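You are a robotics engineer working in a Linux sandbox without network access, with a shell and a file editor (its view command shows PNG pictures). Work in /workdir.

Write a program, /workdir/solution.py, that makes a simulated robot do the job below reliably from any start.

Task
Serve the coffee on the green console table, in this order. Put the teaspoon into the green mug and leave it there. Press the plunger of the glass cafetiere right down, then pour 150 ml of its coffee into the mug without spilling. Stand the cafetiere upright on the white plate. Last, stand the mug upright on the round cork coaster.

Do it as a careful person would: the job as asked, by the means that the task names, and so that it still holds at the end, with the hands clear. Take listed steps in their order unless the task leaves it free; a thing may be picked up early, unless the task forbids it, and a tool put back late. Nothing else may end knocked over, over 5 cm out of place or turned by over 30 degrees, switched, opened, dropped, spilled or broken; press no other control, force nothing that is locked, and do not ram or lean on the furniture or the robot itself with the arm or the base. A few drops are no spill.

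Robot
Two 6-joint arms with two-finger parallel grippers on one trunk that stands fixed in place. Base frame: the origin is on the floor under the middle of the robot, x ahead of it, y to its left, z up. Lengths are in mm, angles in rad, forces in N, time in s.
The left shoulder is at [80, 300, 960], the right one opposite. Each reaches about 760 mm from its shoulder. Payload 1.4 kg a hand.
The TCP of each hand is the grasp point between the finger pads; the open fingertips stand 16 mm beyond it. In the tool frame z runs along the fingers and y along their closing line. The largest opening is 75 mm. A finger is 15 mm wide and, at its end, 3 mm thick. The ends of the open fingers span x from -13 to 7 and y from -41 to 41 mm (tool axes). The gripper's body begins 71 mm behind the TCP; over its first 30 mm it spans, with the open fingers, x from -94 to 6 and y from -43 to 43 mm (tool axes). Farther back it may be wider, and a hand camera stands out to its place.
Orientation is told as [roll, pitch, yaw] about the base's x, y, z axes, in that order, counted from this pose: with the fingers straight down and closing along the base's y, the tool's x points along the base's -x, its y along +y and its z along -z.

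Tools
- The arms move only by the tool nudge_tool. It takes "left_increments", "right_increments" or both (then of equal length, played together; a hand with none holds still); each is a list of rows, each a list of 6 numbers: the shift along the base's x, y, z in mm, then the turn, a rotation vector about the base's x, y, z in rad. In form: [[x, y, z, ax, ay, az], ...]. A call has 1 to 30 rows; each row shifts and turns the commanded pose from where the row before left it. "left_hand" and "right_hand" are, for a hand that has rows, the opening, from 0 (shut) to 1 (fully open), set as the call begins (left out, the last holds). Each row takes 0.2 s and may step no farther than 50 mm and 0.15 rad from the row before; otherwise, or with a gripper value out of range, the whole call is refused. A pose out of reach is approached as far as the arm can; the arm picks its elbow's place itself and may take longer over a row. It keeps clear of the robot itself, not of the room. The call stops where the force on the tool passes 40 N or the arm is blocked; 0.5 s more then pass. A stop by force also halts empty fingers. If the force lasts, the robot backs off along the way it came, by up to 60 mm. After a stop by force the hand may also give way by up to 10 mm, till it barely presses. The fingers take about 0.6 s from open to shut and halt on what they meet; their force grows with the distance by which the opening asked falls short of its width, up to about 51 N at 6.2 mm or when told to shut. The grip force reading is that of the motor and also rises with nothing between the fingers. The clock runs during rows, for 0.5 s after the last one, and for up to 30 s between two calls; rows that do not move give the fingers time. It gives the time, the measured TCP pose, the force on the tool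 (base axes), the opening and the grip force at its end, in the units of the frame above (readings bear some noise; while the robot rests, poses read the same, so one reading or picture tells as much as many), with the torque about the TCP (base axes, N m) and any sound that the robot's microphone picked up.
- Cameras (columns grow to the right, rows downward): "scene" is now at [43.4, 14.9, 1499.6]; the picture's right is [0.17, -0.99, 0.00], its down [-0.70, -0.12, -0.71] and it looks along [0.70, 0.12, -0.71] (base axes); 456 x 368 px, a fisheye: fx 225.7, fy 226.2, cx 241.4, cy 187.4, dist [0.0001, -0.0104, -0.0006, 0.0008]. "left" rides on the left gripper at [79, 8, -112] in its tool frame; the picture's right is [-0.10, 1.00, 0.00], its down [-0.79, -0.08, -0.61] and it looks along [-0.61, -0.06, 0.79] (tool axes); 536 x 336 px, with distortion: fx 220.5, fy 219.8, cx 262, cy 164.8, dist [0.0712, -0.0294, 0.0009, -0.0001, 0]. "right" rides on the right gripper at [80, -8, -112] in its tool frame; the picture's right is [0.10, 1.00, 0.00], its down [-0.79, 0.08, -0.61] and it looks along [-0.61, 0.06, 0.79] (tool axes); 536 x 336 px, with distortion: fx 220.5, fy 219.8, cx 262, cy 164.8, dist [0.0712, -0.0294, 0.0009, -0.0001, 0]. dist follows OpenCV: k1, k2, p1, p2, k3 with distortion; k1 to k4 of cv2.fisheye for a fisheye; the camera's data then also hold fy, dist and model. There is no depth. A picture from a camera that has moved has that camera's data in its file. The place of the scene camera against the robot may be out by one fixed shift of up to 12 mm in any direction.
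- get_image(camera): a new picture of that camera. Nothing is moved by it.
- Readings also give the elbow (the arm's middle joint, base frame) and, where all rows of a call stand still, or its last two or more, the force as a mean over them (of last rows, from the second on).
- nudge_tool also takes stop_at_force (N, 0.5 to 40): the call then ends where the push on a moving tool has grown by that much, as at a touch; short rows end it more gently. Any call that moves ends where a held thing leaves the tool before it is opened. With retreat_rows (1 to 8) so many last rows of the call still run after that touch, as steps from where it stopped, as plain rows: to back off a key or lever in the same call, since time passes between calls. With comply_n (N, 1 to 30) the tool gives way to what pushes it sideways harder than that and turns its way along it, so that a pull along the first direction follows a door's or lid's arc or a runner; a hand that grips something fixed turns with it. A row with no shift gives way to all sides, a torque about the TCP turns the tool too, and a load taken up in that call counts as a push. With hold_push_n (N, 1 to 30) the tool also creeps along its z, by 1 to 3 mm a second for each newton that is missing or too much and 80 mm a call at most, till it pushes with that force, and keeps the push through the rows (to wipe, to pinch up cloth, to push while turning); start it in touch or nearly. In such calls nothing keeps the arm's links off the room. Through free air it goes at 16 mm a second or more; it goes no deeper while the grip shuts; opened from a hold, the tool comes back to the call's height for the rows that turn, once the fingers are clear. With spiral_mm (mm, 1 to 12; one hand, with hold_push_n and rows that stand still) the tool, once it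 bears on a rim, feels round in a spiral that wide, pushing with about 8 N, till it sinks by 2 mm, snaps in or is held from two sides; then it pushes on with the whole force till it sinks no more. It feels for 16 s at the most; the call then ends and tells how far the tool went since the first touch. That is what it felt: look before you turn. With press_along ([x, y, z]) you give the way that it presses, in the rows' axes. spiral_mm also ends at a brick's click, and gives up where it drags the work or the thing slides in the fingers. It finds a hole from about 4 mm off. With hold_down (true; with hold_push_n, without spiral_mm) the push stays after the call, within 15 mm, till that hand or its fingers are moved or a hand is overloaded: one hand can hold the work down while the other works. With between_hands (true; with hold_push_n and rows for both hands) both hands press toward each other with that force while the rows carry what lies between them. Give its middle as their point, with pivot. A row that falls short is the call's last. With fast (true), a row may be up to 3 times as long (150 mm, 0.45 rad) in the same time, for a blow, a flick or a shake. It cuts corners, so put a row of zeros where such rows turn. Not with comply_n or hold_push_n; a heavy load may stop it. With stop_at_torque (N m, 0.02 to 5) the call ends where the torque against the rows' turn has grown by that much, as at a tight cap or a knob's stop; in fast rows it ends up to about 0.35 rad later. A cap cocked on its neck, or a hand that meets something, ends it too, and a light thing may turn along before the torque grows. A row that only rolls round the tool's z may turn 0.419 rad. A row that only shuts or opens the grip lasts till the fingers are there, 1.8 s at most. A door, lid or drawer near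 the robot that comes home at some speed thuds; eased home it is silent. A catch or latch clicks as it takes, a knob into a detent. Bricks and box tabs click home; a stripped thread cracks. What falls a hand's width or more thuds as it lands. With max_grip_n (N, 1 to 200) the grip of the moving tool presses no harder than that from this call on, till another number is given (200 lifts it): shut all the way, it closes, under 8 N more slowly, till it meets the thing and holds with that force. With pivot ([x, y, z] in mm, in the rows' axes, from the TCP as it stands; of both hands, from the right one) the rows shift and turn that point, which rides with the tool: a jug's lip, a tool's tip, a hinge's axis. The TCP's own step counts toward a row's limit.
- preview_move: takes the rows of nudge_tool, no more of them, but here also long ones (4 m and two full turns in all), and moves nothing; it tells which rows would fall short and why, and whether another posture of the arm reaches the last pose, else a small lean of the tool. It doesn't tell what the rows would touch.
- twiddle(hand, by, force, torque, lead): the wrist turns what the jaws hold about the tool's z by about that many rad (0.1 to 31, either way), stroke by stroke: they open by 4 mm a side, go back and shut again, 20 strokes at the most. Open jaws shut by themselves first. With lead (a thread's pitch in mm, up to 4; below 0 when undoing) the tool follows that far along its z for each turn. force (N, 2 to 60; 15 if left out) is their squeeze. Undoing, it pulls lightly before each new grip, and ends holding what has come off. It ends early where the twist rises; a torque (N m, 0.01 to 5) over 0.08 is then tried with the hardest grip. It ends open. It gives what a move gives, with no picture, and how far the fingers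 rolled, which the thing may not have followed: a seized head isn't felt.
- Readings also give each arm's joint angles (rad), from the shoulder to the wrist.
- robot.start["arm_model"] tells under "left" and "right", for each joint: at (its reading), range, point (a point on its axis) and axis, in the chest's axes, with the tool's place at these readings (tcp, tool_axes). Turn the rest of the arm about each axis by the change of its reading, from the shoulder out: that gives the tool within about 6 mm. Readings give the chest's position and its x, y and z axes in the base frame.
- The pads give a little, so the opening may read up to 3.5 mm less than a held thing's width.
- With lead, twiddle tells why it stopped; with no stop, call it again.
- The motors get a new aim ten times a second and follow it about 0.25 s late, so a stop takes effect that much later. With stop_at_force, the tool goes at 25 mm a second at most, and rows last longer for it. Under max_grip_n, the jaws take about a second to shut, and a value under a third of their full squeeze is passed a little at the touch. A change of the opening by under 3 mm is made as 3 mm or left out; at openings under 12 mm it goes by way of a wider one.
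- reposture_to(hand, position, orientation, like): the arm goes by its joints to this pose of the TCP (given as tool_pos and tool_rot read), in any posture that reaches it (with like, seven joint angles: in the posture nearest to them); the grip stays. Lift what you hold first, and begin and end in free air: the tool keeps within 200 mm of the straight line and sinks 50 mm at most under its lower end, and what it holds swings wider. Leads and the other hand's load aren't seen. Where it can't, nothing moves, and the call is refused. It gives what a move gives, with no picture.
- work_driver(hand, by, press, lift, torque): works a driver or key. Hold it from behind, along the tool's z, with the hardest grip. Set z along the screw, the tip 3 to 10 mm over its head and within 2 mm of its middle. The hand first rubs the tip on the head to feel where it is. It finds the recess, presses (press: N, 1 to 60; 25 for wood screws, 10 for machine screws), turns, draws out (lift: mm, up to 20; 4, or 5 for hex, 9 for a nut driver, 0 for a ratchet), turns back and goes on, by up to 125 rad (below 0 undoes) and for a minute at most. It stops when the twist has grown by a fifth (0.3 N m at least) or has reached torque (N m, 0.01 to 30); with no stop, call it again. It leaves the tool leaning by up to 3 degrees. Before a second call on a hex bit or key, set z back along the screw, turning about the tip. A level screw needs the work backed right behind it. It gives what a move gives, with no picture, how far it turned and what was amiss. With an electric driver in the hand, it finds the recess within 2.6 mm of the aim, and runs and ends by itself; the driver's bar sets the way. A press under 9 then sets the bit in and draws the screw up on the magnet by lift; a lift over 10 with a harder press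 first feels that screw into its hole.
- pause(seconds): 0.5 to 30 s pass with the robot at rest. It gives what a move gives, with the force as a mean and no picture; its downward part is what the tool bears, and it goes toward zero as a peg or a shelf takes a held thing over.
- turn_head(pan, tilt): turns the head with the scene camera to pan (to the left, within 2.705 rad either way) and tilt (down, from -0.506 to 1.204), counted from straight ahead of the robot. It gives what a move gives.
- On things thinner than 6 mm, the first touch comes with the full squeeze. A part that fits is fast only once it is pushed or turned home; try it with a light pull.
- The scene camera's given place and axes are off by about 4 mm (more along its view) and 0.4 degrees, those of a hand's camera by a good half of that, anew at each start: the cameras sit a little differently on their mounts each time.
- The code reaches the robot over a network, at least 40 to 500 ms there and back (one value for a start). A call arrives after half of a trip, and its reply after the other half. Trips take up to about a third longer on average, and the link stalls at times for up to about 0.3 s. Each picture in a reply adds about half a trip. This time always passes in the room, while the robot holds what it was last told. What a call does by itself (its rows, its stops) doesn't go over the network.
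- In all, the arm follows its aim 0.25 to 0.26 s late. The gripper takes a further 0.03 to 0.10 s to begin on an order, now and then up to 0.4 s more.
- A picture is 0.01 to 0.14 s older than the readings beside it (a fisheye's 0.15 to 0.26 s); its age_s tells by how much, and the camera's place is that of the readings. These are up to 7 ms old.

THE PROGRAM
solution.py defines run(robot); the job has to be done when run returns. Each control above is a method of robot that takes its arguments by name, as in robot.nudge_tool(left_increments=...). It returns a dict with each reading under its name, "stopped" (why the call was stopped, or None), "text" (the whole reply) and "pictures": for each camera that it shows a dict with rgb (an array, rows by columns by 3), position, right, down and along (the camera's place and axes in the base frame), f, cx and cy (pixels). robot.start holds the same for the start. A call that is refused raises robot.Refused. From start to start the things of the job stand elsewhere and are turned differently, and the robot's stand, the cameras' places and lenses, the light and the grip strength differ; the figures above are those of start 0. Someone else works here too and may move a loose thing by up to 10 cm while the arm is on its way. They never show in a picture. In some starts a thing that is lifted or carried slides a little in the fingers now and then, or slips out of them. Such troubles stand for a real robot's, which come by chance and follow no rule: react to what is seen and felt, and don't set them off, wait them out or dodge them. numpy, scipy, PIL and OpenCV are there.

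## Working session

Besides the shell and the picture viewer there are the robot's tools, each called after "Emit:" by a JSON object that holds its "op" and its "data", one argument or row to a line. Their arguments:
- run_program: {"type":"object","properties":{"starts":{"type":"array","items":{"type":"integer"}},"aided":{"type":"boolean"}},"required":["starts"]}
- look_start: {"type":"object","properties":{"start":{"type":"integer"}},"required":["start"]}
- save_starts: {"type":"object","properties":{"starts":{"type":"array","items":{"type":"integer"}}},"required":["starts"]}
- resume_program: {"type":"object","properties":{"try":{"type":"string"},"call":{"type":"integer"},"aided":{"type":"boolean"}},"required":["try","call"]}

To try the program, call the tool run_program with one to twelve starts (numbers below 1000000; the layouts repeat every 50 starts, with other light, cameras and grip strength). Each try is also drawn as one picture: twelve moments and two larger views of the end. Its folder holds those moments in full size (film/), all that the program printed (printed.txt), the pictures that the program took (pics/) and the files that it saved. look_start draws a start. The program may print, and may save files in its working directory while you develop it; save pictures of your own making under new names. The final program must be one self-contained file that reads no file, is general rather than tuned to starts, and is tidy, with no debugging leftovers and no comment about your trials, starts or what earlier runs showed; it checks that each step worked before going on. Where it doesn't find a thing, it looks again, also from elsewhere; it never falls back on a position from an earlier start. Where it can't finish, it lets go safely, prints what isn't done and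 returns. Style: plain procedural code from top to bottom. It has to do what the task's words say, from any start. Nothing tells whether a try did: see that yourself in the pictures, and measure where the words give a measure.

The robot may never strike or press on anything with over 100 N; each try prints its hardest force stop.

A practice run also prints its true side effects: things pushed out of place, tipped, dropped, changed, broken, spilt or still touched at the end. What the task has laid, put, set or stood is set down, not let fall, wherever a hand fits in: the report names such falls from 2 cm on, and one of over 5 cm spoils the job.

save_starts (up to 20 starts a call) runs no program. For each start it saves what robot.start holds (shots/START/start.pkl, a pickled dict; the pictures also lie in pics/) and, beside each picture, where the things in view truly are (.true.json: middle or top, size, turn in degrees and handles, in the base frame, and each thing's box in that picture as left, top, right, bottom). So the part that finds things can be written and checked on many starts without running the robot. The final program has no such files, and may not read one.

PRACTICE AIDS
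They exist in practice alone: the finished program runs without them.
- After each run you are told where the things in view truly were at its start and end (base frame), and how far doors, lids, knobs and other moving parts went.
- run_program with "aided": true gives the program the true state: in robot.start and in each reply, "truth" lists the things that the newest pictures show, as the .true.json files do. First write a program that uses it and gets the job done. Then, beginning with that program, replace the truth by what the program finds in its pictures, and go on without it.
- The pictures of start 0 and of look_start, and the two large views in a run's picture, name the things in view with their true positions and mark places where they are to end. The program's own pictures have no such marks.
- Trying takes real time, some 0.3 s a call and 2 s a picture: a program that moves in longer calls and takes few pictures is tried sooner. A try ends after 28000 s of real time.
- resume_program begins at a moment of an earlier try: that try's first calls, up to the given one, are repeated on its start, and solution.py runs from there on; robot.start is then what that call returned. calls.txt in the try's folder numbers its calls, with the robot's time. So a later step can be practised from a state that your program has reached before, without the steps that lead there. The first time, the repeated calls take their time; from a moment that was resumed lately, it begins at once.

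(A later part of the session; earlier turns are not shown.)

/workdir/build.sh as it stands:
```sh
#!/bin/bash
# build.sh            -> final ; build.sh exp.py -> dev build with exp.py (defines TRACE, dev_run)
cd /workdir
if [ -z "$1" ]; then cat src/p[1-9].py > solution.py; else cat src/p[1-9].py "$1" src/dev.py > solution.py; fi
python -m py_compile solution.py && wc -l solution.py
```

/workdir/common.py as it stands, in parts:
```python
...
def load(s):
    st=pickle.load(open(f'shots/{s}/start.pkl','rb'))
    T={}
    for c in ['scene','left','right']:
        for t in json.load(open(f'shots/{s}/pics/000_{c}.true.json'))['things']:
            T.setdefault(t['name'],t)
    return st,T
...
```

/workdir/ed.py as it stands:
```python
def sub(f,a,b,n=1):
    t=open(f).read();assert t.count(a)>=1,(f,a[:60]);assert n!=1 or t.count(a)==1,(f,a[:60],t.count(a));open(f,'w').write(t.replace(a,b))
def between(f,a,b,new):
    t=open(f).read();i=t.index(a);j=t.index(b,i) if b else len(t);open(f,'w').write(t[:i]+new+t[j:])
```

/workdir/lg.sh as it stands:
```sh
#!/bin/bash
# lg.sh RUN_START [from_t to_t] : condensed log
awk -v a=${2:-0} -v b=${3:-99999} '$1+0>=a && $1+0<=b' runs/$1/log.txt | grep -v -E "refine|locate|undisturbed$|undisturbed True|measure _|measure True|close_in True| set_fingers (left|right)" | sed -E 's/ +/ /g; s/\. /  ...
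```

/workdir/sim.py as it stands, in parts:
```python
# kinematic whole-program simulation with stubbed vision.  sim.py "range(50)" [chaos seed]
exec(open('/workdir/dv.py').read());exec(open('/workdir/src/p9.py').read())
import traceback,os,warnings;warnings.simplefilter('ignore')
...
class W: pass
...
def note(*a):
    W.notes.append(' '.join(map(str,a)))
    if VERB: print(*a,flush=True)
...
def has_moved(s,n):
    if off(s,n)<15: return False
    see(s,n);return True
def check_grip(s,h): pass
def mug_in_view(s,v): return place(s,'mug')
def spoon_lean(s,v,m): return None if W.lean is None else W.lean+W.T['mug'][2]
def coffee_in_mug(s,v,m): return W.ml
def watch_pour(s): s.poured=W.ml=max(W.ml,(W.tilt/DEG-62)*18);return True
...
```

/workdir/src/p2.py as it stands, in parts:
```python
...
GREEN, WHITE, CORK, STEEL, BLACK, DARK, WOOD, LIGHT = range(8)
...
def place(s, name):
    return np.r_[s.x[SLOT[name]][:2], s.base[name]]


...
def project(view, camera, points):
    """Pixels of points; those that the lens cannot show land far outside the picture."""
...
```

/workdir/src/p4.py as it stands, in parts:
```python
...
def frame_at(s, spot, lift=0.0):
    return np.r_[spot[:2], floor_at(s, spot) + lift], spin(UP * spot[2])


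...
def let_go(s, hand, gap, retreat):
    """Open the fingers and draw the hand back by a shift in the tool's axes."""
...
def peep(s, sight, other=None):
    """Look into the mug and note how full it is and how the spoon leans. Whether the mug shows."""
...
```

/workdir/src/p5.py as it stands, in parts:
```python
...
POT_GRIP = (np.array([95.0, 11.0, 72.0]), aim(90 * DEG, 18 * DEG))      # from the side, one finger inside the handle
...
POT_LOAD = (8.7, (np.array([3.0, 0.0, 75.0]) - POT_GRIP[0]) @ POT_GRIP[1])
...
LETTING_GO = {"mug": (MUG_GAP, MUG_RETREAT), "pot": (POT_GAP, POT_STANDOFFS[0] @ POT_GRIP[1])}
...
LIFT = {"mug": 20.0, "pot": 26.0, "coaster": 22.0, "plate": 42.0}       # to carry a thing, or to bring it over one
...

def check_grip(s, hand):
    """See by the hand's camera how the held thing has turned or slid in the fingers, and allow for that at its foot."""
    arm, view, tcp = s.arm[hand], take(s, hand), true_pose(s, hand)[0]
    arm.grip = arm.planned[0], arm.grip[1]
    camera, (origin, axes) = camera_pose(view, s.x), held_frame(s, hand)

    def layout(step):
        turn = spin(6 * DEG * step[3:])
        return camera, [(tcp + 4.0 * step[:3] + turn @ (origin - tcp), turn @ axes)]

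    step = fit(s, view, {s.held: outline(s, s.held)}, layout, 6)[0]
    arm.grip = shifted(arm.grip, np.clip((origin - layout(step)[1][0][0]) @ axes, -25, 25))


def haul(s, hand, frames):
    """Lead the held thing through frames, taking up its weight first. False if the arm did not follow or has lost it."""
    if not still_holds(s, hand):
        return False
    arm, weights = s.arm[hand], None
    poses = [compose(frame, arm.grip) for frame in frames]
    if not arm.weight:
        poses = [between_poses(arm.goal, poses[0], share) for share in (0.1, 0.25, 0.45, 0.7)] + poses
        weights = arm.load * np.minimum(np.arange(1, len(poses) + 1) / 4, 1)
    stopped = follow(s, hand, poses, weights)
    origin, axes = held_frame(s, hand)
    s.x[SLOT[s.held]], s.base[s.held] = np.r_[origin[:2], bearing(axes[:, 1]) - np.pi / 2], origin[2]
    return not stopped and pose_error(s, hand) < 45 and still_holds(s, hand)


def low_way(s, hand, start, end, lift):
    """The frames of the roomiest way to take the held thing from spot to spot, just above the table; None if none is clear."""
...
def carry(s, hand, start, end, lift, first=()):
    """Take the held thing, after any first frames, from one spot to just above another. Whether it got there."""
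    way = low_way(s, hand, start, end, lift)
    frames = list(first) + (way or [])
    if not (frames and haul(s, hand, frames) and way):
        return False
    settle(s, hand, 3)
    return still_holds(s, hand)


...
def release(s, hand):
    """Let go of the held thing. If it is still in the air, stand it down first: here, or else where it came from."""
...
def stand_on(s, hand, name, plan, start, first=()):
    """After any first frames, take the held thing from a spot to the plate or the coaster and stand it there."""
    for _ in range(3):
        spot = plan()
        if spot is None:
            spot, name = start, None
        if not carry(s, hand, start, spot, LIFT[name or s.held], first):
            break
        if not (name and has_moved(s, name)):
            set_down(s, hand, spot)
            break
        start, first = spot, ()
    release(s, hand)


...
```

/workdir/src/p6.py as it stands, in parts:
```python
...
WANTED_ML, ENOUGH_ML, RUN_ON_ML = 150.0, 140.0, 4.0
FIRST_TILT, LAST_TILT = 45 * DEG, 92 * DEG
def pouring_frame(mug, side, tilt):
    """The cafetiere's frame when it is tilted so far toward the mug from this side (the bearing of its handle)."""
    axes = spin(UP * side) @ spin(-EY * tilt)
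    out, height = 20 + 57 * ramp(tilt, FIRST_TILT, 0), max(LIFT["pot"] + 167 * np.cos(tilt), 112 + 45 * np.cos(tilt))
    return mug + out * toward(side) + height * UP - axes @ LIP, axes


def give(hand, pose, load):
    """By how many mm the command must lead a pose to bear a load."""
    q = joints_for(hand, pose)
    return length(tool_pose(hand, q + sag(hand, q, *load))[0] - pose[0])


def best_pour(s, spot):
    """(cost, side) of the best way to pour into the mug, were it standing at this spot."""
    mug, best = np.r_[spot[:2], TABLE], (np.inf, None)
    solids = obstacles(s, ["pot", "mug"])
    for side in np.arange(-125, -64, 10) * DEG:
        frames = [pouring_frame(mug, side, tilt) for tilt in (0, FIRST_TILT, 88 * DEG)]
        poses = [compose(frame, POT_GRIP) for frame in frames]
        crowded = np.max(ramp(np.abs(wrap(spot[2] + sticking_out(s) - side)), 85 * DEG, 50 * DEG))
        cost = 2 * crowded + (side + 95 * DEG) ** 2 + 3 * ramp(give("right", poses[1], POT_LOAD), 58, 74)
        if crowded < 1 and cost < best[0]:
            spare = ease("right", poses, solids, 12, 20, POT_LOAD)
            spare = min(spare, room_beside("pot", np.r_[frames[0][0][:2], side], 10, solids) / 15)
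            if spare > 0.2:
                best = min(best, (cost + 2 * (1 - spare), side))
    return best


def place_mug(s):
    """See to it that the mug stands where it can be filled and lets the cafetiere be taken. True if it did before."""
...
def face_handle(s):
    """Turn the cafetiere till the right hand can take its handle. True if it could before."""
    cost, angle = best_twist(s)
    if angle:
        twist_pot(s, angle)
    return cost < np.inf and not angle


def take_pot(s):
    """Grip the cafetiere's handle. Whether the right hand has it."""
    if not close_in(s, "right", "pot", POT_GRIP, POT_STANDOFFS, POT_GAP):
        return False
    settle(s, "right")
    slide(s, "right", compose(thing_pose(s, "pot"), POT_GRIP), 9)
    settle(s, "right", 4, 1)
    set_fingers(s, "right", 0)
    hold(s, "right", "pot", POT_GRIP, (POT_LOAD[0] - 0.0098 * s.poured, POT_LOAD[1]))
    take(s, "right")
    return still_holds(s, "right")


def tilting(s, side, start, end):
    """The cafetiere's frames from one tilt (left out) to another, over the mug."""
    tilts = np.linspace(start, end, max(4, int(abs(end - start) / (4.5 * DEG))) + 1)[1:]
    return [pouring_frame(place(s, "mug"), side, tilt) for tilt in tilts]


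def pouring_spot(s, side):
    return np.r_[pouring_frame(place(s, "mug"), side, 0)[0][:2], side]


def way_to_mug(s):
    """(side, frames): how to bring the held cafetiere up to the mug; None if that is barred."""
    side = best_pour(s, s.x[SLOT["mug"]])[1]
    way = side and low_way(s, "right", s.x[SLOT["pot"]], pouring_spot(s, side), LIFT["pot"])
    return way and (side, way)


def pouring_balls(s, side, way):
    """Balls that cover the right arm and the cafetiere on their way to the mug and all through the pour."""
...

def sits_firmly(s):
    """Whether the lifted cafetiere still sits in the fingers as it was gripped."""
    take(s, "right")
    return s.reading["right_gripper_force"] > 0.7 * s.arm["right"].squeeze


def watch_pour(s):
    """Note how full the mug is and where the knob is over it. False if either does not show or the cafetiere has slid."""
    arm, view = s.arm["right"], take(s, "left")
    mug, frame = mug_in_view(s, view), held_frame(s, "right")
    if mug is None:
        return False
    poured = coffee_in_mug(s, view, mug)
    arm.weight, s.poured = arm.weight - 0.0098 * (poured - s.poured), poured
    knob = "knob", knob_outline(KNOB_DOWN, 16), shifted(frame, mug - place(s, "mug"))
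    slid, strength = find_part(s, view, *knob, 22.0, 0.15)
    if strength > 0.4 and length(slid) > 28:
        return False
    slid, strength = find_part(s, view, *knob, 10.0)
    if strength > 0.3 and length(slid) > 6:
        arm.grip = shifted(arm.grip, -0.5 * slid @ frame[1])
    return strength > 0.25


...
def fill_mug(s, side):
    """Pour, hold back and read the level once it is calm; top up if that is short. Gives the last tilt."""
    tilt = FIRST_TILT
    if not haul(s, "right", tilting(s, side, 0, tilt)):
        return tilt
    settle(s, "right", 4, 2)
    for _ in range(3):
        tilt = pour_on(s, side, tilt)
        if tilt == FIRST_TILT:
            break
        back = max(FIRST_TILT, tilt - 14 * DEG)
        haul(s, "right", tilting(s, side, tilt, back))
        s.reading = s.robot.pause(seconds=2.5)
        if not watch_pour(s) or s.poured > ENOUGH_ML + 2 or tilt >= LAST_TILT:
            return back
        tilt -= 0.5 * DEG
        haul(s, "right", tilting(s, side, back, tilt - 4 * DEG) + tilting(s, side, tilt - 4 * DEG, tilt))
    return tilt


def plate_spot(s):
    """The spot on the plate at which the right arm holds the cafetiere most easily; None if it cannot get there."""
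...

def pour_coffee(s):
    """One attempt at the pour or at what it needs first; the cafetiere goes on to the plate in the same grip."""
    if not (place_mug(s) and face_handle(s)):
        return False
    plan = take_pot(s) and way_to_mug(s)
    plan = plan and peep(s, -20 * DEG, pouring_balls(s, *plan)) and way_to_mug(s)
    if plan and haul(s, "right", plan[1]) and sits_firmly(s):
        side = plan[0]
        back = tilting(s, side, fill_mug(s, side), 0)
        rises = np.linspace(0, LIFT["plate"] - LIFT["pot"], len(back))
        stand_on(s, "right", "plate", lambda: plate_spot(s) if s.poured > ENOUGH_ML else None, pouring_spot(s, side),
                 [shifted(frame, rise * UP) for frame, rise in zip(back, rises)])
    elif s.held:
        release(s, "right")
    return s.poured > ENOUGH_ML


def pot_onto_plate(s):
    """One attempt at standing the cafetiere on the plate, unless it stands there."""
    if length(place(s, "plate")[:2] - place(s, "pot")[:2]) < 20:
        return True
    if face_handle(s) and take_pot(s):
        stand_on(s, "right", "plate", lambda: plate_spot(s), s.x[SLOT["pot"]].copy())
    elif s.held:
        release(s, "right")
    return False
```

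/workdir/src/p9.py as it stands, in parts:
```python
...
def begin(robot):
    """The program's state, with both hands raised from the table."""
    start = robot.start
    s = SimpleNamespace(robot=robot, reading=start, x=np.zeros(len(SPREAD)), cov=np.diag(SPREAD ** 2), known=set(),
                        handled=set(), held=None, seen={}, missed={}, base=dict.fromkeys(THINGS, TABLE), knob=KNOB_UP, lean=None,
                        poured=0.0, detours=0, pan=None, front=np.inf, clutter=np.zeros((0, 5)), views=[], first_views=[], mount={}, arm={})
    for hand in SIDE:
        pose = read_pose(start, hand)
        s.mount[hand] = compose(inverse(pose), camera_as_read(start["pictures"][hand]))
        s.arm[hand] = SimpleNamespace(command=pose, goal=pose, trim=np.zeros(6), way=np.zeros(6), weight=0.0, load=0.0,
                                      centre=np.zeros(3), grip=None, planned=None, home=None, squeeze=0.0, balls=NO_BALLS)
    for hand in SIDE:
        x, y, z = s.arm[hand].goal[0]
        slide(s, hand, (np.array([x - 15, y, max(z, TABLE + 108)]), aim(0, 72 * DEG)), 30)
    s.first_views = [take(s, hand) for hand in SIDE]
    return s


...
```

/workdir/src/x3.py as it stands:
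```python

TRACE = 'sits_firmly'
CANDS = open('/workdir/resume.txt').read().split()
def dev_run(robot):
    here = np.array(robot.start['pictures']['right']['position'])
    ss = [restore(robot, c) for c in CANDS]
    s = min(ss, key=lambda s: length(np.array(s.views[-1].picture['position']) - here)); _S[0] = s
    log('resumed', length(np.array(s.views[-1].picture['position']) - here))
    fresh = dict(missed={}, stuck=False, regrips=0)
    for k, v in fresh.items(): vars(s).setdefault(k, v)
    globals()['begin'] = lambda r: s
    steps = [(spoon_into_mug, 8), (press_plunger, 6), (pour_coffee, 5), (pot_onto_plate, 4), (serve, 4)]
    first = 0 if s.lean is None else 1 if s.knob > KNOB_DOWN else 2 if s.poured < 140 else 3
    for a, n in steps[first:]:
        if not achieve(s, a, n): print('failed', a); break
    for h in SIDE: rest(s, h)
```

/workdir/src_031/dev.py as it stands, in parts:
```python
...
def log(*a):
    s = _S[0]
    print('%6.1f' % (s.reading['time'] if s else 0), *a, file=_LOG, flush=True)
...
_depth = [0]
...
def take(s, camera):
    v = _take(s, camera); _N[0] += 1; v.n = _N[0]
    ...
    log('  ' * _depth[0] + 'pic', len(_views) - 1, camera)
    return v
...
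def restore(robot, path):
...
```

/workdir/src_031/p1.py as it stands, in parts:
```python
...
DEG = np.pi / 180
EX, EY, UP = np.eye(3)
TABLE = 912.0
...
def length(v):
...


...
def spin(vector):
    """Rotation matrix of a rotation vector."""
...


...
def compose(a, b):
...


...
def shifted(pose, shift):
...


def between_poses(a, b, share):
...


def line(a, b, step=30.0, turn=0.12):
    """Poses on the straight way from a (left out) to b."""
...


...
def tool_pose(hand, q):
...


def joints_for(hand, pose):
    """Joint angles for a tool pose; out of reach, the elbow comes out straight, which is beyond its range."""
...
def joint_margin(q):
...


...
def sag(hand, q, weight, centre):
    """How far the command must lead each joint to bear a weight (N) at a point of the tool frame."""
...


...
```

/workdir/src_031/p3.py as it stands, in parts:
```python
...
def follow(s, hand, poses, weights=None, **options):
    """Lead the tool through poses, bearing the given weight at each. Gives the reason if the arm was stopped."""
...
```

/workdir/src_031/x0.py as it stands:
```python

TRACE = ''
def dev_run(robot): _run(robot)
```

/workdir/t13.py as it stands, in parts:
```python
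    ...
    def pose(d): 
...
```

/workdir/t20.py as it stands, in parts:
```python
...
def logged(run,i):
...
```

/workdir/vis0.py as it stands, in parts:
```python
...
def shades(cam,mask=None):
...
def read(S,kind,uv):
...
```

View /workdir/v/a.png

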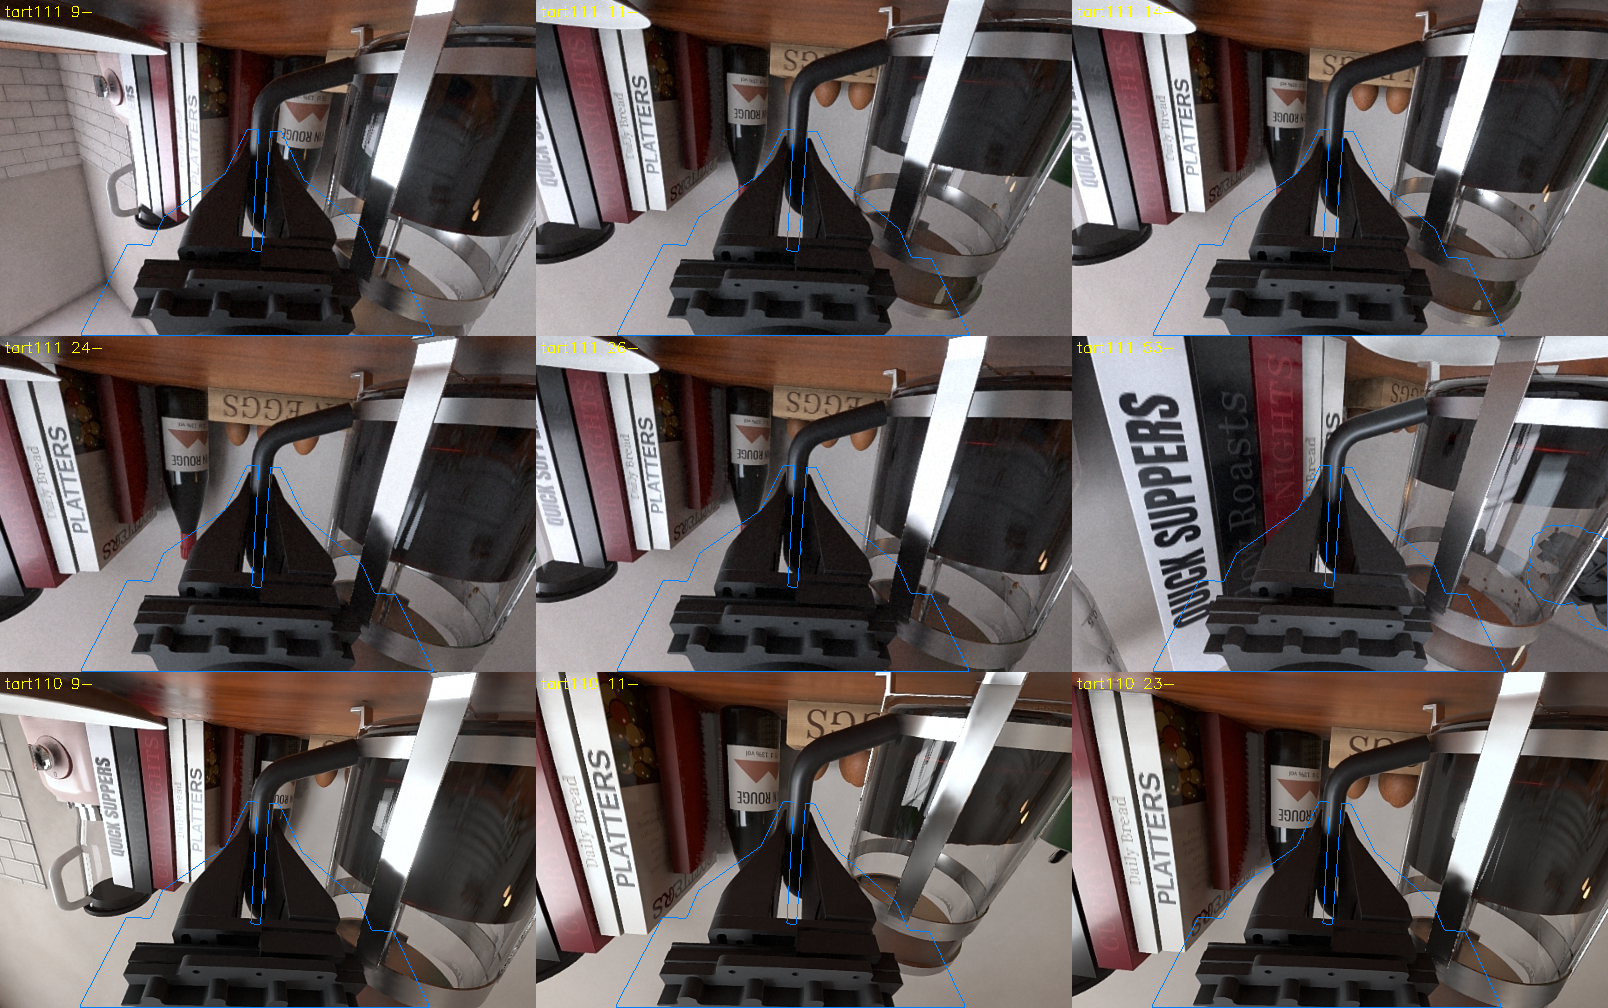

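```bash
cd /workdir; cat > t23.py <<'EOF'
exec(open('/workdir/t20.py').read().split("if __name__=='__main__':")[0])
def slopes(view):
    light = cv2.GaussianBlur(view.shades[LIGHT], (0, 0), 1.5)
    return np.clip(np.nan_to_num(np.gradient(light, axis=0)), -0.06, 0.06)
def shift_of(s, a, b):
    camera = compose(POT_GRIP, a.mount)
    px = project(a, camera, np.array([(25, -40, 95), (-25, -40, 95), (25, -40, 165), (-25, -40, 165)]))
    (u0, v0), (u1, v1) = px.min(0).astype(int), px.max(0).astype(int)
    R = 70
    m = cv2.matchTemplate(np.pad(slopes(b), R)[v0:v1 + 2 * R, u0 + R - 20:u1 + R + 20], np.pad(slopes(a), R)[v0 + R:v1 + R, u0 + R:u1 + R], cv2.TM_CCORR_NORMED)
    i, j = np.unravel_index(np.argmax(m), m.shape)
    return (u0, v0, u1, v1), (j - 20, i - R), '%.2f near %.2f' % (m.max(), m[R - 12:R + 13].max())
if __name__=='__main__':
  for run, pairs in (('032_start111', [(9, 11), (9, 14), (24, 26), (24, 52), (9, 24), (9, 26)]), ('033_start110', [(9, 11), (21, 23), (33, 35), (45, 47), (57, 59), (9, 23)])):
    for i, j in pairs:
        s, a = logged(run, i); _, b = logged(run, j); print(run, i, j, *shift_of(s, a, b))
EOF
export OMP_NUM_THREADS=1 OPENBLAS_NUM_THREADS=1; python t23.py
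```

```text
032_start111 9 11 (np.int64(377), np.int64(250), np.int64(523), np.int64(357)) (np.int64(-17), np.int64(-35)) 0.20 near 0.10
032_start111 9 14 (np.int64(377), np.int64(250), np.int64(523), np.int64(357)) (np.int64(-20), np.int64(-43)) 0.26 near 0.13
032_start111 24 26 (np.int64(377), np.int64(250), np.int64(523), np.int64(357)) (np.int64(4), np.int64(-3)) 0.75 near 0.75
032_start111 24 52 (np.int64(377), np.int64(250), np.int64(523), np.int64(357)) (np.int64(-15), np.int64(-24)) 0.28 near 0.02
032_start111 9 24 (np.int64(377), np.int64(250), np.int64(523), np.int64(357)) (np.int64(1), np.int64(9)) 0.61 near 0.61
032_start111 9 26 (np.int64(377), np.int64(250), np.int64(523), np.int64(357)) (np.int64(6), np.int64(6)) 0.67 near 0.67
033_start110 9 11 (np.int64(376), np.int64(251), np.int64(522), np.int64(358)) (np.int64(-13), np.int64(-38)) 0.09 near 0.06
033_start110 21 23 (np.int64(376), np.int64(251), np.int64(522), np.int64(358)) (np.int64(1), np.int64(1)) 0.88 near 0.88
033_start110 33 35 (np.int64(376), np.int64(251), np.int64(522), np.int64(358)) (np.int64(0), np.int64(0)) 0.86 near 0.86
033_start110 45 47 (np.int64(376), np.int64(251), np.int64(522), np.int64(358)) (np.int64(1), np.int64(1)) 0.85 near 0.85
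033_start110 57 59 (np.int64(376), np.int64(251), np.int64(522), np.int64(358)) (np.int64(0), np.int64(1)) 0.86 near 0.86
033_start110 9 23 (np.int64(376), np.int64(251), np.int64(522), np.int64(358)) (np.int64(-1), np.int64(-4)) 0.70 near 0.70
```

```bash
cd /workdir; cat > e.py <<'EOF'
from ed import *
between('src/p6.py','def sits_firmly','def watch_pour','''def sits_firmly(s, before):
    """Whether the squeeze has lasted, and the hand's camera shows the cafetiere's upper half as in a view from before."""
    corners = project(before, compose(POT_GRIP, before.mount), np.array([(30, -40, 85), (-25, -40, 165)]))
    (left, top), (right, bottom) = np.sort(corners, 0).astype(int)
    old, new = (np.gradient(cv2.GaussianBlur(view.shades[LIGHT], (0, 0), 1.5), axis=0)[top:bottom, left:right]
                for view in (before, take(s, "right")))
    old, new = (np.clip(np.nan_to_num(edges), -0.06, 0.06) for edges in (old[14:-14, 14:-14], new))
    alike = cv2.matchTemplate(new, old, cv2.TM_CCORR_NORMED).max() > 0.3
    s.regrips += not alike
    return (alike or s.regrips > 4) and s.reading["right_gripper_force"] > 0.7 * s.arm["right"].squeeze


''')
sub('src/p6.py','''    take(s, "right")
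    return still_holds''','''    return still_holds''')
between('src/p6.py','def pour_coffee','def pot_onto_plate','''def pour_coffee(s):
    """One attempt at the pour or at what it needs first; the cafetiere goes on to the plate in the same grip."""
    if s.drained or not (place_mug(s) and face_handle(s)):
        return False
    plan = take_pot(s) and way_to_mug(s)
    plan = plan and peep(s, -20 * DEG, pouring_balls(s, *plan)) and way_to_mug(s)
    before = take(s, "right")
    if plan and haul(s, "right", plan[1]) and sits_firmly(s, before):
        arm, side = s.arm["right"], plan[0]
        grip, back = arm.grip, tilting(s, side, fill_mug(s, side), 0)
        arm.grip, rises = grip, np.linspace(0, LIFT["plate"] - LIFT["pot"], len(back))
        stand_on(s, "right", "plate", lambda: plate_spot(s) if s.poured > ENOUGH_ML else None, pouring_spot(s, side),
                 [shifted(frame, rise * UP) for frame, rise in zip(back, rises)])
    elif s.held:
        release(s, "right")
    return s.poured > ENOUGH_ML


''')
sub('src/p6.py','''        back = max(FIRST_TILT, tilt - 14 * DEG)
''','''        back, s.drained = max(FIRST_TILT, tilt - 14 * DEG), tilt >= LAST_TILT
''')
sub('src/p6.py','or tilt >= LAST_TILT:\n            return back','or s.drained:\n            return back')
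between('src/p6.py','def give(','def best_pour','')
sub('src/p5.py','def haul(','''def give(hand, pose, load):
    """By how many mm the command must lead a pose to bear a load."""
    q = joints_for(hand, pose)
    return length(tool_pose(hand, q + sag(hand, q, *load))[0] - pose[0])


def haul(''')
sub('src/p5.py','''    if not arm.weight:
        poses = [between''','''    if frames[-1][1][2, 2] > 0.99 and give(hand, poses[-1], (arm.load, arm.centre)) > 62:
        poses.append(shifted(poses[-1], 10 * UP))       # so far behind its command, an arm that is not rising seems blocked
    if not arm.weight:
        poses = [between''')
sub('src/p5.py','''    way = low_way(s, hand, start, end, lift)
    frames = list''','''    way = end is not None and low_way(s, hand, start, end, lift)
    frames = list''')
sub('src/p5.py','''        if spot is None:
            spot, name = start, None
        if not carry(s, hand, start, spot, LIFT[name or s.held], first):
            break
        if not (name and has_moved(s, name)):''','''        if not carry(s, hand, start, spot, LIFT[name], first):
            break
        if not has_moved(s, name):''')
sub('src/p5.py','''    check_grip(s, hand)
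    arm, frame''','''    if s.held == "mug":
        check_grip(s, hand)
    arm, frame''')
sub('src/p9.py','poured=0.0,','poured=0.0, drained=False, regrips=0,')
sub('src/x3.py','stuck=False','drained=False')
sub('sim.py','def check_grip(s,h): pass','def check_grip(s,h): pass\ndef sits_firmly(s,b):\n    if W.chaos and W.slips and W.rng.random()<.2: note("SLID");W.slips-=1;return False\n    return True')
EOF
PYTHONPATH=/workdir python e.py
cat >> src/dev.py <<'EOF'
_mt = cv2.matchTemplate
def _match(a, b, m):
    r = _mt(a, b, m); log('  ' * _depth[0] + 'LIKE %.2f' % r.max(), np.array(np.unravel_index(np.argmax(r), r.shape)) - 14); return r
cv2.matchTemplate = _match
EOF
sed -i "s/^TRACE = ''/TRACE = 'sits_firmly'/" src/x0.py; ./build.sh src/x3.py
for r in runs/031_start1{05,13,24,33,41,11,10}; do echo $r $(grep -B12 "SNAP" $r/log.txt | grep -E "refine (scene|left|right)" | grep -o "pot \[[^]]*\]/[0-9.-]*" | sed 's/.*\///' | tr '\n' ' ' | cut -c1-300); done
```

```text
1936 solution.py
runs/031_start105 0.44 0.38 0.50 0.21 0.15 0.44 0.37 0.52 0.44 0.37 0.53 0.44 0.38 0.52 0.44 0.37 0.52 0.39 0.34 0.53 0.38 0.26 0.53 0.38 0.26 0.53 0.43 0.37 0.45 0.39 0.48 0.55 0.39 0.48 0.55 0.39 0.48 0.55 0.40 0.44 0.55 0.40 0.49 0.56
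runs/031_start113 0.48 0.48 0.15 0.58 0.44 0.47 0.55 0.16 0.48 0.54 0.15 0.48 0.56 0.15 0.48 0.55 0.15 0.49 0.48 0.23 0.49 0.42 0.23 0.49 0.43 0.23 0.48 0.58 0.47 0.47 0.57 0.48 0.47 0.57 0.48 0.47 0.55 0.47 0.47 0.57 0.49
runs/031_start124 0.39 0.35 0.45 0.21 -0.00 0.39 0.35 0.44 0.39 0.34 0.44 0.39 0.36 0.44 0.39 0.36 0.44 0.35 0.29 0.50 0.31 0.14 0.51 0.31 0.15 0.52 0.34 0.13 0.53 0.35 0.15 0.53 0.43 0.20 0.47 0.30 0.47 0.63 0.31 0.50 0.63 0.31 0.50 0.63 0.30 0.51 0.61 0.30 0.51 0.62
runs/031_start133 0.50 0.45 0.14 0.26 0.07 0.50 0.43 0.15 0.50 0.43 0.15 0.50 0.47 0.14 0.50 0.47 0.14 0.48 0.45 0.25 0.47 0.50 0.24 0.47 0.49 0.24 0.43 0.37 0.42 0.42 0.37 0.44 0.42 0.37 0.44 0.42 0.37 0.44 0.42 0.38 0.45
runs/031_start141 0.47 0.32 0.44 0.31 0.00 0.46 0.29 0.43 0.47 0.28 0.44 0.48 0.31 0.44 0.48 0.31 0.44 0.47 0.31 0.44 0.47 0.31 0.44 0.46 0.23 0.49 0.46 0.13 0.50 0.45 0.12 0.50 0.30 0.25 0.47 0.48 0.28 0.30 0.33 0.56 0.57 0.33 0.56 0.57 0.33 0.56 0.57 0.32 0.55 0.57 0.32 0.57 0.57
runs/031_start111 0.48 0.49 0.17 0.68 0.00 0.48 0.49 0.17 0.49 0.51 0.15 0.49 0.51 0.15 0.48 0.46 0.25 0.48 0.47 0.27 0.48 0.48 0.27 0.08 0.00 0.07 0.07 0.00 0.06 0.07 0.00 0.06 0.07 0.00 0.05 0.07 0.00 0.05 0.07 0.00 0.03 0.07 0.00 0.03 0.07 0.00 0.02 0.07 0.00 0.02 0.07 0.00 0.03 0.07 0.00 0.03 0.07 0.00 0.01 0.07
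runs/031_start110 0.44 0.46 0.48 0.27 0.54 0.43 0.45 0.50 0.43 0.45 0.50 0.44 0.47 0.50 0.49 0.52 0.27 0.37 0.14 0.36 0.44 0.10 0.30 0.46 0.03 0.34 0.39 0.10 0.36 0.01 0.00 0.10 0.00 0.00 0.22 0.13 0.18 0.21 -0.23 0.17 0.19 0.20 0.14 0.15 0.00 0.04 0.24 0.20 0.14 0.14 0.09 0.02 0.23
```

Emit:
{"op": "resume_program", "data": {
  "try": "031_start110",
  "call": 66
}}

```text
start 110: the program ran to its end; ended at 441 s after 136 calls; force stops 0; side effects: none; picture: runs/034_start110/film.png
truly, at the start (base frame, mm): teaspoon middle [395.0, 107.0, 919.0], turned -180.0 degrees; green mug middle [545.0, 106.0, 962.0], turned 63.0 degrees; cafetiere plunger middle [434.0, -54.0, 1115.0], slid to 0.2 (shut 0.0, open 118.0); cafetiere middle [406.0, -57.0, 996.0], turned -173.0 degrees; side plate middle [415.0, -339.0, 922.0], turned -90.0 degrees; coaster middle [426.0, 343.0, 915.0], turned -6.0 degrees; left console drawer middle [497.0, 176.0, 808.0], slid to 0.0 (shut 0.0, open 270.0); right console drawer middle [497.0, -457.0, 808.0], slid to 0.0 (shut 0.0, open 270.0); blender dial middle [591.0, -568.0, 986.0], turned to 0.0 degrees (shut 0.0, open 90.0); cafetiere lid middle [434.0, -54.0, 1094.0], turned -173.0 degrees; grey cookbook middle [680.0, -440.0, 1054.0], turned -180.0 degrees; black cookbook middle [682.0, -400.0, 1058.0], turned -180.0 degrees
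truly, at the end (base frame, mm): teaspoon middle [558.0, 93.0, 980.0], turned -171.0 degrees; green mug middle [549.0, 106.0, 962.0], turned 62.0 degrees; cafetiere plunger middle [524.0, -38.0, 998.0], slid to 118.0 (shut 0.0, open 118.0); cafetiere middle [522.0, -66.0, 996.0], turned -94.0 degrees; side plate middle [415.0, -339.0, 922.0], turned -90.0 degrees; coaster middle [426.0, 343.0, 915.0], turned -6.0 degrees; blender dial middle [591.0, -568.0, 986.0], turned to 0.0 degrees (shut 0.0, open 90.0); right console drawer middle [497.0, -457.0, 808.0], slid to 0.0 (shut 0.0, open 270.0); black cookbook middle [682.0, -400.0, 1058.0], turned -180.0 degrees; grey cookbook middle [680.0, -440.0, 1054.0], turned -180.0 degrees; red cookbook middle [684.0, -360.0, 1051.0], turned -180.0 degrees; white cookbook middle [687.0, -326.0, 1041.0], turned -180.0 degrees; cream cookbook middle [688.0, -299.0, 1039.0], turned -180.0 degrees; blender jug middle [660.0, -574.0, 1195.0], turned -168.0 degrees; blender rotor middle [688.0, -568.0, 1099.0], turned to -0.0 degrees (shut 0.0, open 360.0); cafetiere lid middle [524.0, -38.0, 1094.0], turned -94.0 degrees
truly, parts that move: cafetiere plunger slides from 0 (shut) to 118 (open) mm: 0.2 at the start, 0.2 to 118 on the way, 118 at the end; left console drawer slides from 0 (shut) to 270 (open) mm: 0 at the start, 0 to 0 on the way, 0 at the end; right console drawer slides from 0 (shut) to 270 (open) mm: 0 at the start, 0 to 0 on the way, 0 at the end; blender dial turns from 0 (shut) to 90 (open) degrees: 0 at the start, 0 to 0 on the way, 0 at the end; middle console drawer slides from 0 (shut) to 270 (open) mm: 0 at the start, 0 to 0 on the way, 0 at the end; blender rotor turns from 0 (shut) to 360 (open) degrees: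 -0 at the start, -0 to -0 on the way, -0 at the end
failed <function _trace.<locals>.g at 0x7fd34f1880e0>
```

```bash
cd /workdir; cat > pl.sh <<'EOF'
#!/bin/bash
# pl.sh RUN : the cafetiere's part of the log
W=${W:-170} ./lg.sh $1 | grep -E "> take_pot|set_down|stopped|LIKE|> sits| r [0-9]+ .*w[5-9]|> fill_mug|pour_on|knob \[| ML " | grep -v " r 4 " | awk '/pour_on -/{p=1;c=0} /-> pour_on/{p=0} {c++; if(!p||c<5) print}' | head -${N:-50}
EOF
chmod +x pl.sh; ./pl.sh 034_start110
```

```text
 166.0 -> take_pot True
 172.4 ML 0 tilt 1.5
 178.6  r 20 <[522 -128 1020] h-4 p18 r2> err [-11.4 -8.3 -26.4] [-4.4 5.7 0.3] lag 0 F [-0.1,-0.9,-1.5] gap 11.9 55.9 w8.7 stopped in row 20 (right hand): the arm was bl
 178.6 set_down right [500.1 -46.2 -1.7]
 227.8 -> take_pot True
 234.3 ML 0 tilt 1.2
 240.6  r 20 <[522 -129 1020] h-4 p18 r2> err [-4.4 -2.6 -24.1] [-3.6 4.3 -0.1] lag 0 F [-0.6,-0.1,-1.2] gap 12.2 55.5 w8.7 stopped in row 20 (right hand): the arm was bl
 240.6 set_down right [509.1 -40.8 -1.7]
 286.9 -> take_pot True
 293.5 ML 0 tilt 1.4
 299.8  r 20 <[521 -129 1020] h-4 p18 r2> err [-2.8 -2.6 -26.7] [-3.3 4.5 -0.1] lag 0 F [-1.1,-0.3,-0.5] gap 11.9 56.2 w8.7 stopped in row 20 (right hand): the arm was bl
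 299.8 set_down right [509.9 -40.6 -1.7]
 346.1 -> take_pot True
 352.7 ML 0 tilt 1.6
 359.0  r 20 <[521 -130 1020] h-4 p18 r2> err [-3.9 -4.1 -24.5] [-3.8 4.3 0.2] lag 0 F [-0.8,-1.2,-0.7] gap 11.9 56.1 w8.7 stopped in row 20 (right hand): the arm was blo
 359.0 set_down right [508.9 -43 -1.7]
 405.8 -> take_pot True
 412.3 ML 0 tilt 1.5
 418.5  r 20 <[522 -130 1020] h-4 p18 r2> err [-3.8 -2.3 -25] [-3.8 4.9 -0] lag 0 F [-0.5,-0.7,-0.7] gap 11.9 55.9 w8.7 stopped in row 20 (right hand): the arm was blocke
 418.5 set_down right [508.8 -41.5 -1.7]
```

```bash
cd /workdir; cat > src/x4.py <<'EOF'

TRACE = ''
def dev_run(robot):
    s = restore(robot, '031_start110/snap_4.pkl'); s.missed = {}; s.regrips = 0
    take_pot(s); side, way = way_to_mug(s); arm = s.arm['right']; mug = place(s, 'mug'); spot = pouring_spot(s, side)
    F = lambda t: pouring_frame(mug, side, t * DEG)
    up = lambda h: shifted(F(0), h * UP)
    log('give', [round(give('right', compose(F(t), arm.grip), (arm.load, arm.centre))) for t in (0, 9, 18, 27, 36, 45)])
    ends = dict(up20=[up(20)], up2x10=[up(10), up(20)], t9=[F(4.5), F(9)], t10=[F(10)], t15=[F(7.5), F(15)], t20=[F(7), F(14), F(20)], still=[F(0)] * 3, up30=[up(15), up(30)])
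    for k, e in ends.items():
        poses = [compose(f, arm.grip) for f in way + e]
        poses = [between_poses(arm.goal, poses[0], share) for share in (0.1, 0.25, 0.45, 0.7)] + poses
        r = follow(s, 'right', poses, arm.load * np.minimum(np.arange(1, len(poses) + 1) / 4, 1))
        log('VARIANT', k, r)
        if not r: follow(s, 'right', [compose(F(0), arm.grip)] * 1, None) if 0 else None
        low = compose(frame_at(s, spot), arm.grip); down = line(arm.goal, shifted(low, 8 * UP), 8, 0.08) + [low]
        follow(s, 'right', down + [low] * 5, [arm.weight] * len(down) + list(arm.weight * np.array([.8, .6, .4, .2, 0])))
        way = [shifted(F(0), -30 * np.sin(a) * EY) for a in np.linspace(0, np.pi, 8)]
    let_go(s, 'right', *LETTING_GO['pot'])
EOF
./build.sh src/x4.py
```

```text
1939 solution.py
```

Emit:
{"op": "resume_program", "data": {
  "try": "031_start110",
  "call": 66
}}

```text
start 110: the program ran to its end; ended at 225 s after 31 calls; force stops 0; side effects: none; picture: runs/035_start110/film.png
truly, at the start (base frame, mm): teaspoon middle [395.0, 107.0, 919.0], turned -180.0 degrees; green mug middle [545.0, 106.0, 962.0], turned 63.0 degrees; cafetiere plunger middle [434.0, -54.0, 1115.0], slid to 0.2 (shut 0.0, open 118.0); cafetiere middle [406.0, -57.0, 996.0], turned -173.0 degrees; side plate middle [415.0, -339.0, 922.0], turned -90.0 degrees; coaster middle [426.0, 343.0, 915.0], turned -6.0 degrees; left console drawer middle [497.0, 176.0, 808.0], slid to 0.0 (shut 0.0, open 270.0); right console drawer middle [497.0, -457.0, 808.0], slid to 0.0 (shut 0.0, open 270.0); blender dial middle [591.0, -568.0, 986.0], turned to 0.0 degrees (shut 0.0, open 90.0); cafetiere lid middle [434.0, -54.0, 1094.0],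 turned -173.0 degrees; grey cookbook middle [680.0, -440.0, 1054.0], turned -180.0 degrees; black cookbook middle [682.0, -400.0, 1058.0], turned -180.0 degrees
truly, at the end (base frame, mm): teaspoon middle [558.0, 93.0, 980.0], turned -171.0 degrees; green mug middle [549.0, 106.0, 962.0], turned 62.0 degrees; cafetiere plunger middle [525.0, -28.0, 998.0], slid to 118.0 (shut 0.0, open 118.0); cafetiere middle [535.0, -54.0, 996.0], turned -69.0 degrees; side plate middle [415.0, -339.0, 922.0], turned -90.0 degrees; coaster middle [426.0, 343.0, 915.0], turned -6.0 degrees; cafetiere lid middle [525.0, -28.0, 1094.0], turned -69.0 degrees; egg middle [685.0, -58.0, 968.0], turned 180.0 degrees; egg middle [685.0, -3.0, 968.0], turned 180.0 degrees; middle console drawer middle [497.0, -140.0, 808.0], slid to 0.0 (shut 0.0, open 270.0); wine bottle middle [735.0, -205.0, 1072.0], turned -130.0 degrees; egg middle [739.0, -113.0, 968.0], turned -180.0 degrees; cream cookbook middle [688.0, -299.0, 1039.0], turned -180.0 degrees; egg middle [739.0, -58.0, 968.0], turned -180.0 degrees; recipe notebook middle [707.0, -272.0, 1014.0], turned -180.0 degrees; egg rack middle [712.0, 25.0, 933.0], turned -180.0 degrees
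truly, parts that move: cafetiere plunger slides from 0 (shut) to 118 (open) mm: 0.2 at the start, 0.2 to 118 on the way, 118 at the end; left console drawer slides from 0 (shut) to 270 (open) mm: 0 at the start, 0 to 0 on the way, 0 at the end; right console drawer slides from 0 (shut) to 270 (open) mm: 0 at the start, 0 to 0 on the way, 0 at the end; blender dial turns from 0 (shut) to 90 (open) degrees: 0 at the start, 0 to 0 on the way, 0 at the end; middle console drawer slides from 0 (shut) to 270 (open) mm: 0 at the start, 0 to 0 on the way, 0 at the end
```

```bash
cd /workdir; W=175 ./lg.sh 035_start110 | awk '/take_pot True/{f=1} f' | grep -v "w0.0"
```

```text
 163.7 -> take_pot True
 163.7 give [95,89,82,76,69,63]
 168.9  r 20 <[523 -128 1030] h-4 p18 r2> err [-13.3 -9.2 -33.6] [-5.5 6.7 0.6] lag 0 F [-1.2,0.2,-2.0] gap 11.5 56.7 w8.7 stopped in row 20 (right hand): the arm was blocked;
 168.9 VARIANT up20 stopped in row 20 (right hand): the arm was blocked; the commanded pose is now the measured one
 175.9  r 14 <[523 -128 1030] h-4 p18 r2> err [-0.8 -0.8 -35.7] [-3.9 5 -0.2] lag 0 F [-1.6,0.0,-3.0] gap 11.5 56.3 w8.7 stopped in row 14 (right hand): the arm was blocked; t
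 175.9 VARIANT up2x10 stopped in row 14 (right hand): the arm was blocked; the commanded pose is now the measured one
 182.1  r 14 <[523 -129 1031] h-7 p18 r-7> err [21.7 15.3 25.2] [4.9 -6.2 0.1] lag 59 F [-7.1,-5.1,-12.7] gap 11.5 56.0 w8.7 
 182.1 VARIANT t9 None
 188.5  r 13 <[523 -129 1033] h-8 p18 r-8> err [22.3 16.1 27.5] [5.3 -6.6 0.5] lag 57 F [-6.2,-5.3,-13.1] gap 11.5 56.4 w8.7 
 188.5 VARIANT t10 None
 195.5  r 14 <[523 -128 1044] h-9 p18 r-14> err [21.3 16.1 27.7] [5 -6.6 1.1] lag 53 F [-8.4,-6.7,-13.6] gap 11.2 56.0 w8.7 
 195.5 VARIANT t15 None
 203.2  r 15 <[523 -126 1054] h-11 p17 r-19> err [6.5 3.5 -19.8] [-2.6 3.2 2.4] lag 0 F [-0.9,0.3,-3.5] gap 11.5 55.7 w8.7 stopped in row 15 (right hand): the arm was blocked;
 203.2 VARIANT t20 stopped in row 15 (right hand): the arm was blocked; the commanded pose is now the measured one
 211.1  r 15 <[523 -128 1010] h-4 p18 r2> err [3.7 5.3 -16] [-2.8 2 -2.9] lag 0 F [-0.9,-0.3,-4.1] gap 11.5 55.7 w8.7 stopped in row 15 (right hand): the arm was blocked; the 
 211.1 VARIANT still stopped in row 15 (right hand): the arm was blocked; the commanded pose is now the measured one
 217.6  r 14 <[523 -128 1040] h-4 p18 r2> err [5.5 5.1 -41.4] [-4.1 5.8 -0.5] lag 0 F [1.9,0.0,-5.0] gap 11.5 55.5 w8.7 stopped in row 14 (right hand): the arm was blocked; th
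 217.6 VARIANT up30 stopped in row 14 (right hand): the arm was blocked; the commanded pose is now the measured one
 220.4 let_go right 41.00 [10.3 -0 -96.5]
 223.2 -> set_fingers 41.00
 225.3 AT coaster [415.1 345.8 -2] mug [530.7 90.6 62.6] plate [409.1 -340.5 -0.5] pot [417.5 -64.6 -104.7] knob 209.0 lean -51 ml 0
```

```bash
cd /workdir; cat > t24.py <<'EOF'
exec(open('/workdir/dv.py').read())
for mug in ([450,80],[500,80],[530,90],[560,0],[600,50],[500,180],[450,-40]):
  m=np.r_[mug,TABLE]
  for side in (-105,-95,-85):
    o=[]
    for d in (-30,-20,-10,0,15,30,45,60):
        f=pouring_frame(m,side*DEG,0);p=compose((f[0],f[1]@spin(UP*d*DEG)),POT_GRIP);q=joints_for('right',p)
        o.append('%3.0f/%5.2f'%(give('right',p,POT_LOAD),min(joint_margin(q),joint_margin(q+sag('right',q,*POT_LOAD))+.05)))
    print(mug,side,' '.join(o),'| 45: %.0f'%give('right',compose(pouring_frame(m,side*DEG,45*DEG),POT_GRIP),POT_LOAD))
EOF
python t24.py; grep -h -E "\. r .*lag (7[5-9]|[89][0-9]|1[0-9][0-9]) " runs/0[23]*/log.txt | cut -c1-190 | head -20; grep -h -c blocked runs/0[23]*/log.txt | tr '\n' ' '
```

```text
[450, 80] -105  39/-0.23  48/ 0.18  57/ 0.32  69/ 0.53  85/ 0.56  88/ 0.56  80/ 0.65  66/ 0.79 | 45: 40
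[450, 80] -95  51/ 0.20  61/ 0.37  73/ 0.58  84/ 0.62  90/ 0.61  84/ 0.68  71/ 0.81  58/ 0.82 | 45: 49
[450, 80] -85  65/ 0.41  77/ 0.62  86/ 0.68  91/ 0.67  88/ 0.72  77/ 0.85  63/ 0.90  52/ 0.63 | 45: 63
[500, 80] -105  47/ 0.00  55/ 0.23  66/ 0.42  78/ 0.63  90/ 0.70  91/ 0.73  82/ 0.83  69/ 1.00 | 45: 46
[500, 80] -95  59/ 0.26  69/ 0.46  81/ 0.67  90/ 0.76  94/ 0.78  87/ 0.87  74/ 1.03  61/ 0.79 | 45: 57
[500, 80] -85  73/ 0.49  84/ 0.70  92/ 0.84  96/ 0.84  92/ 0.92  80/ 1.06  67/ 0.87  56/ 0.57 | 45: 71
[530, 90] -105  51/ 0.07  59/ 0.25  70/ 0.45  82/ 0.65  94/ 0.82  94/ 0.86  86/ 0.97  73/ 1.00 | 45: 50
[530, 90] -95  63/ 0.29  74/ 0.48  85/ 0.69  93/ 0.89  97/ 0.91  90/ 1.01  78/ 0.97  65/ 0.72 | 45: 62
[530, 90] -85  77/ 0.51  88/ 0.72  96/ 0.95  99/ 0.98  95/ 1.06  84/ 0.93  71/ 0.69  61/ 0.33 | 45: 76
[560, 0] -105  58/ 0.26  69/ 0.45  81/ 0.66  90/ 0.77  94/ 0.78  87/ 0.87  75/ 1.03  62/ 0.80 | 45: 57
[560, 0] -95  73/ 0.48  84/ 0.70  92/ 0.84  96/ 0.85  92/ 0.92  81/ 1.07  67/ 0.87  57/ 0.57 | 45: 71
[560, 0] -85  87/ 0.72  95/ 0.93  98/ 0.93  97/ 0.98  87/ 1.04  74/ 0.83  62/ 0.54  55/ 0.04 | 45: 84
[600, 50] -105  62/ 0.23  72/ 0.41  84/ 0.60  93/ 0.82 100/ 1.01  97/ 1.05  86/ 0.89  73/ 0.65 | 45: 61
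[600, 50] -95  76/ 0.44  87/ 0.63  96/ 0.85 101/ 1.06 101/ 0.99  92/ 0.84  79/ 0.61  67/ 0.23 | 45: 75
[600, 50] -85  90/ 0.65  99/ 0.87 104/ 0.96 104/ 0.92  98/ 0.79  86/ 0.56  73/ 0.18  60/-0.51 | 45: 88
[500, 180] -105  39/-0.82  55/ 0.08  63/ 0.27  74/ 0.46  90/ 0.78  98/ 0.95  96/ 1.02  86/ 0.98 | 45: 49
[500, 180] -95  58/ 0.18  66/ 0.30  78/ 0.50  89/ 0.71  99/ 1.01  99/ 1.06  90/ 0.96  77/ 0.74 | 45: 57
[500, 180] -85  70/ 0.33  81/ 0.53  92/ 0.74  99/ 0.96 102/ 1.03  95/ 0.91  83/ 0.70  71/ 0.39 | 45: 69
[450, -40] -105  46/ 0.20  56/ 0.38  70/ 0.43  80/ 0.38  84/ 0.38  74/ 0.46  58/ 0.59  45/ 0.70 | 45: 43
[450, -40] -95  60/ 0.43  73/ 0.47  83/ 0.43  86/ 0.43  79/ 0.49  64/ 0.61  50/ 0.78  41/ 0.52 | 45: 58
[450, -40] -85  76/ 0.53  85/ 0.49  87/ 0.49  84/ 0.53  71/ 0.64  57/ 0.80  46/ 0.61  41/ 0.38 | 45: 71
  88.2     . r 5 <[ 684. -101. 1123.] h18 p2 r-0> err [ 1.   0.1 -1. ] [-0.1 -0.2  0.2] lag 81 F [1.5, 1.2, 7.8] gap 23.6 53.9 w-5.0  
 151.9     . r 5 <[ 681. -102. 1123.] h18 p2 r-0> err [ 0.6 -0.9 -1.8] [-0.2  0.5 -0.1] lag 80 F [0.3, 0.6, 7.0] gap 24.3 54.0 w-5.0  
 129.1     . r 5 <[ 603. -136. 1123.] h17 p8 r-0> err [-0.3 -1.7 -4.8] [-0.4  0.8 -0.2] lag 75 F [-2.6, -1.8, 6.9] gap 24.5 54.7 w-7.0  
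 240.6   . r 19 <[ 491. -134. 1010.] h-4 p18 r2> err [2.2 3.7 0.6] [ 0.  -0.4  0.6] lag 97 F [4.9, 3.6, -8.1] gap 12.8 57.7 w8.7  
 313.6   . r 19 <[ 490. -135. 1010.] h-4 p18 r2> err [ 1.2  2.5 -3.7] [-0.2  0.2  0.2] lag 87 F [4.5, 1.6, -9.0] gap 11.9 57.1 w8.7  
 225.3   . r 7 <[ 428. -120. 1004.] h-4 p18 r2> err [22.  16.2 73.2] [ 11.1 -13.3  -0.7] lag 82 F [4.0, 1.1, 1.5] gap 41.4 0.0 w0.0  
0 0 0 0 0 0 0 0 0 0 0 0 0 0 1 0 0 0 0 0 3 1 1 0 1 1 0 1 0 0 0 1 0 0 0 0 1 1 0 1 0 1 1 0 1 5 5 10 
```

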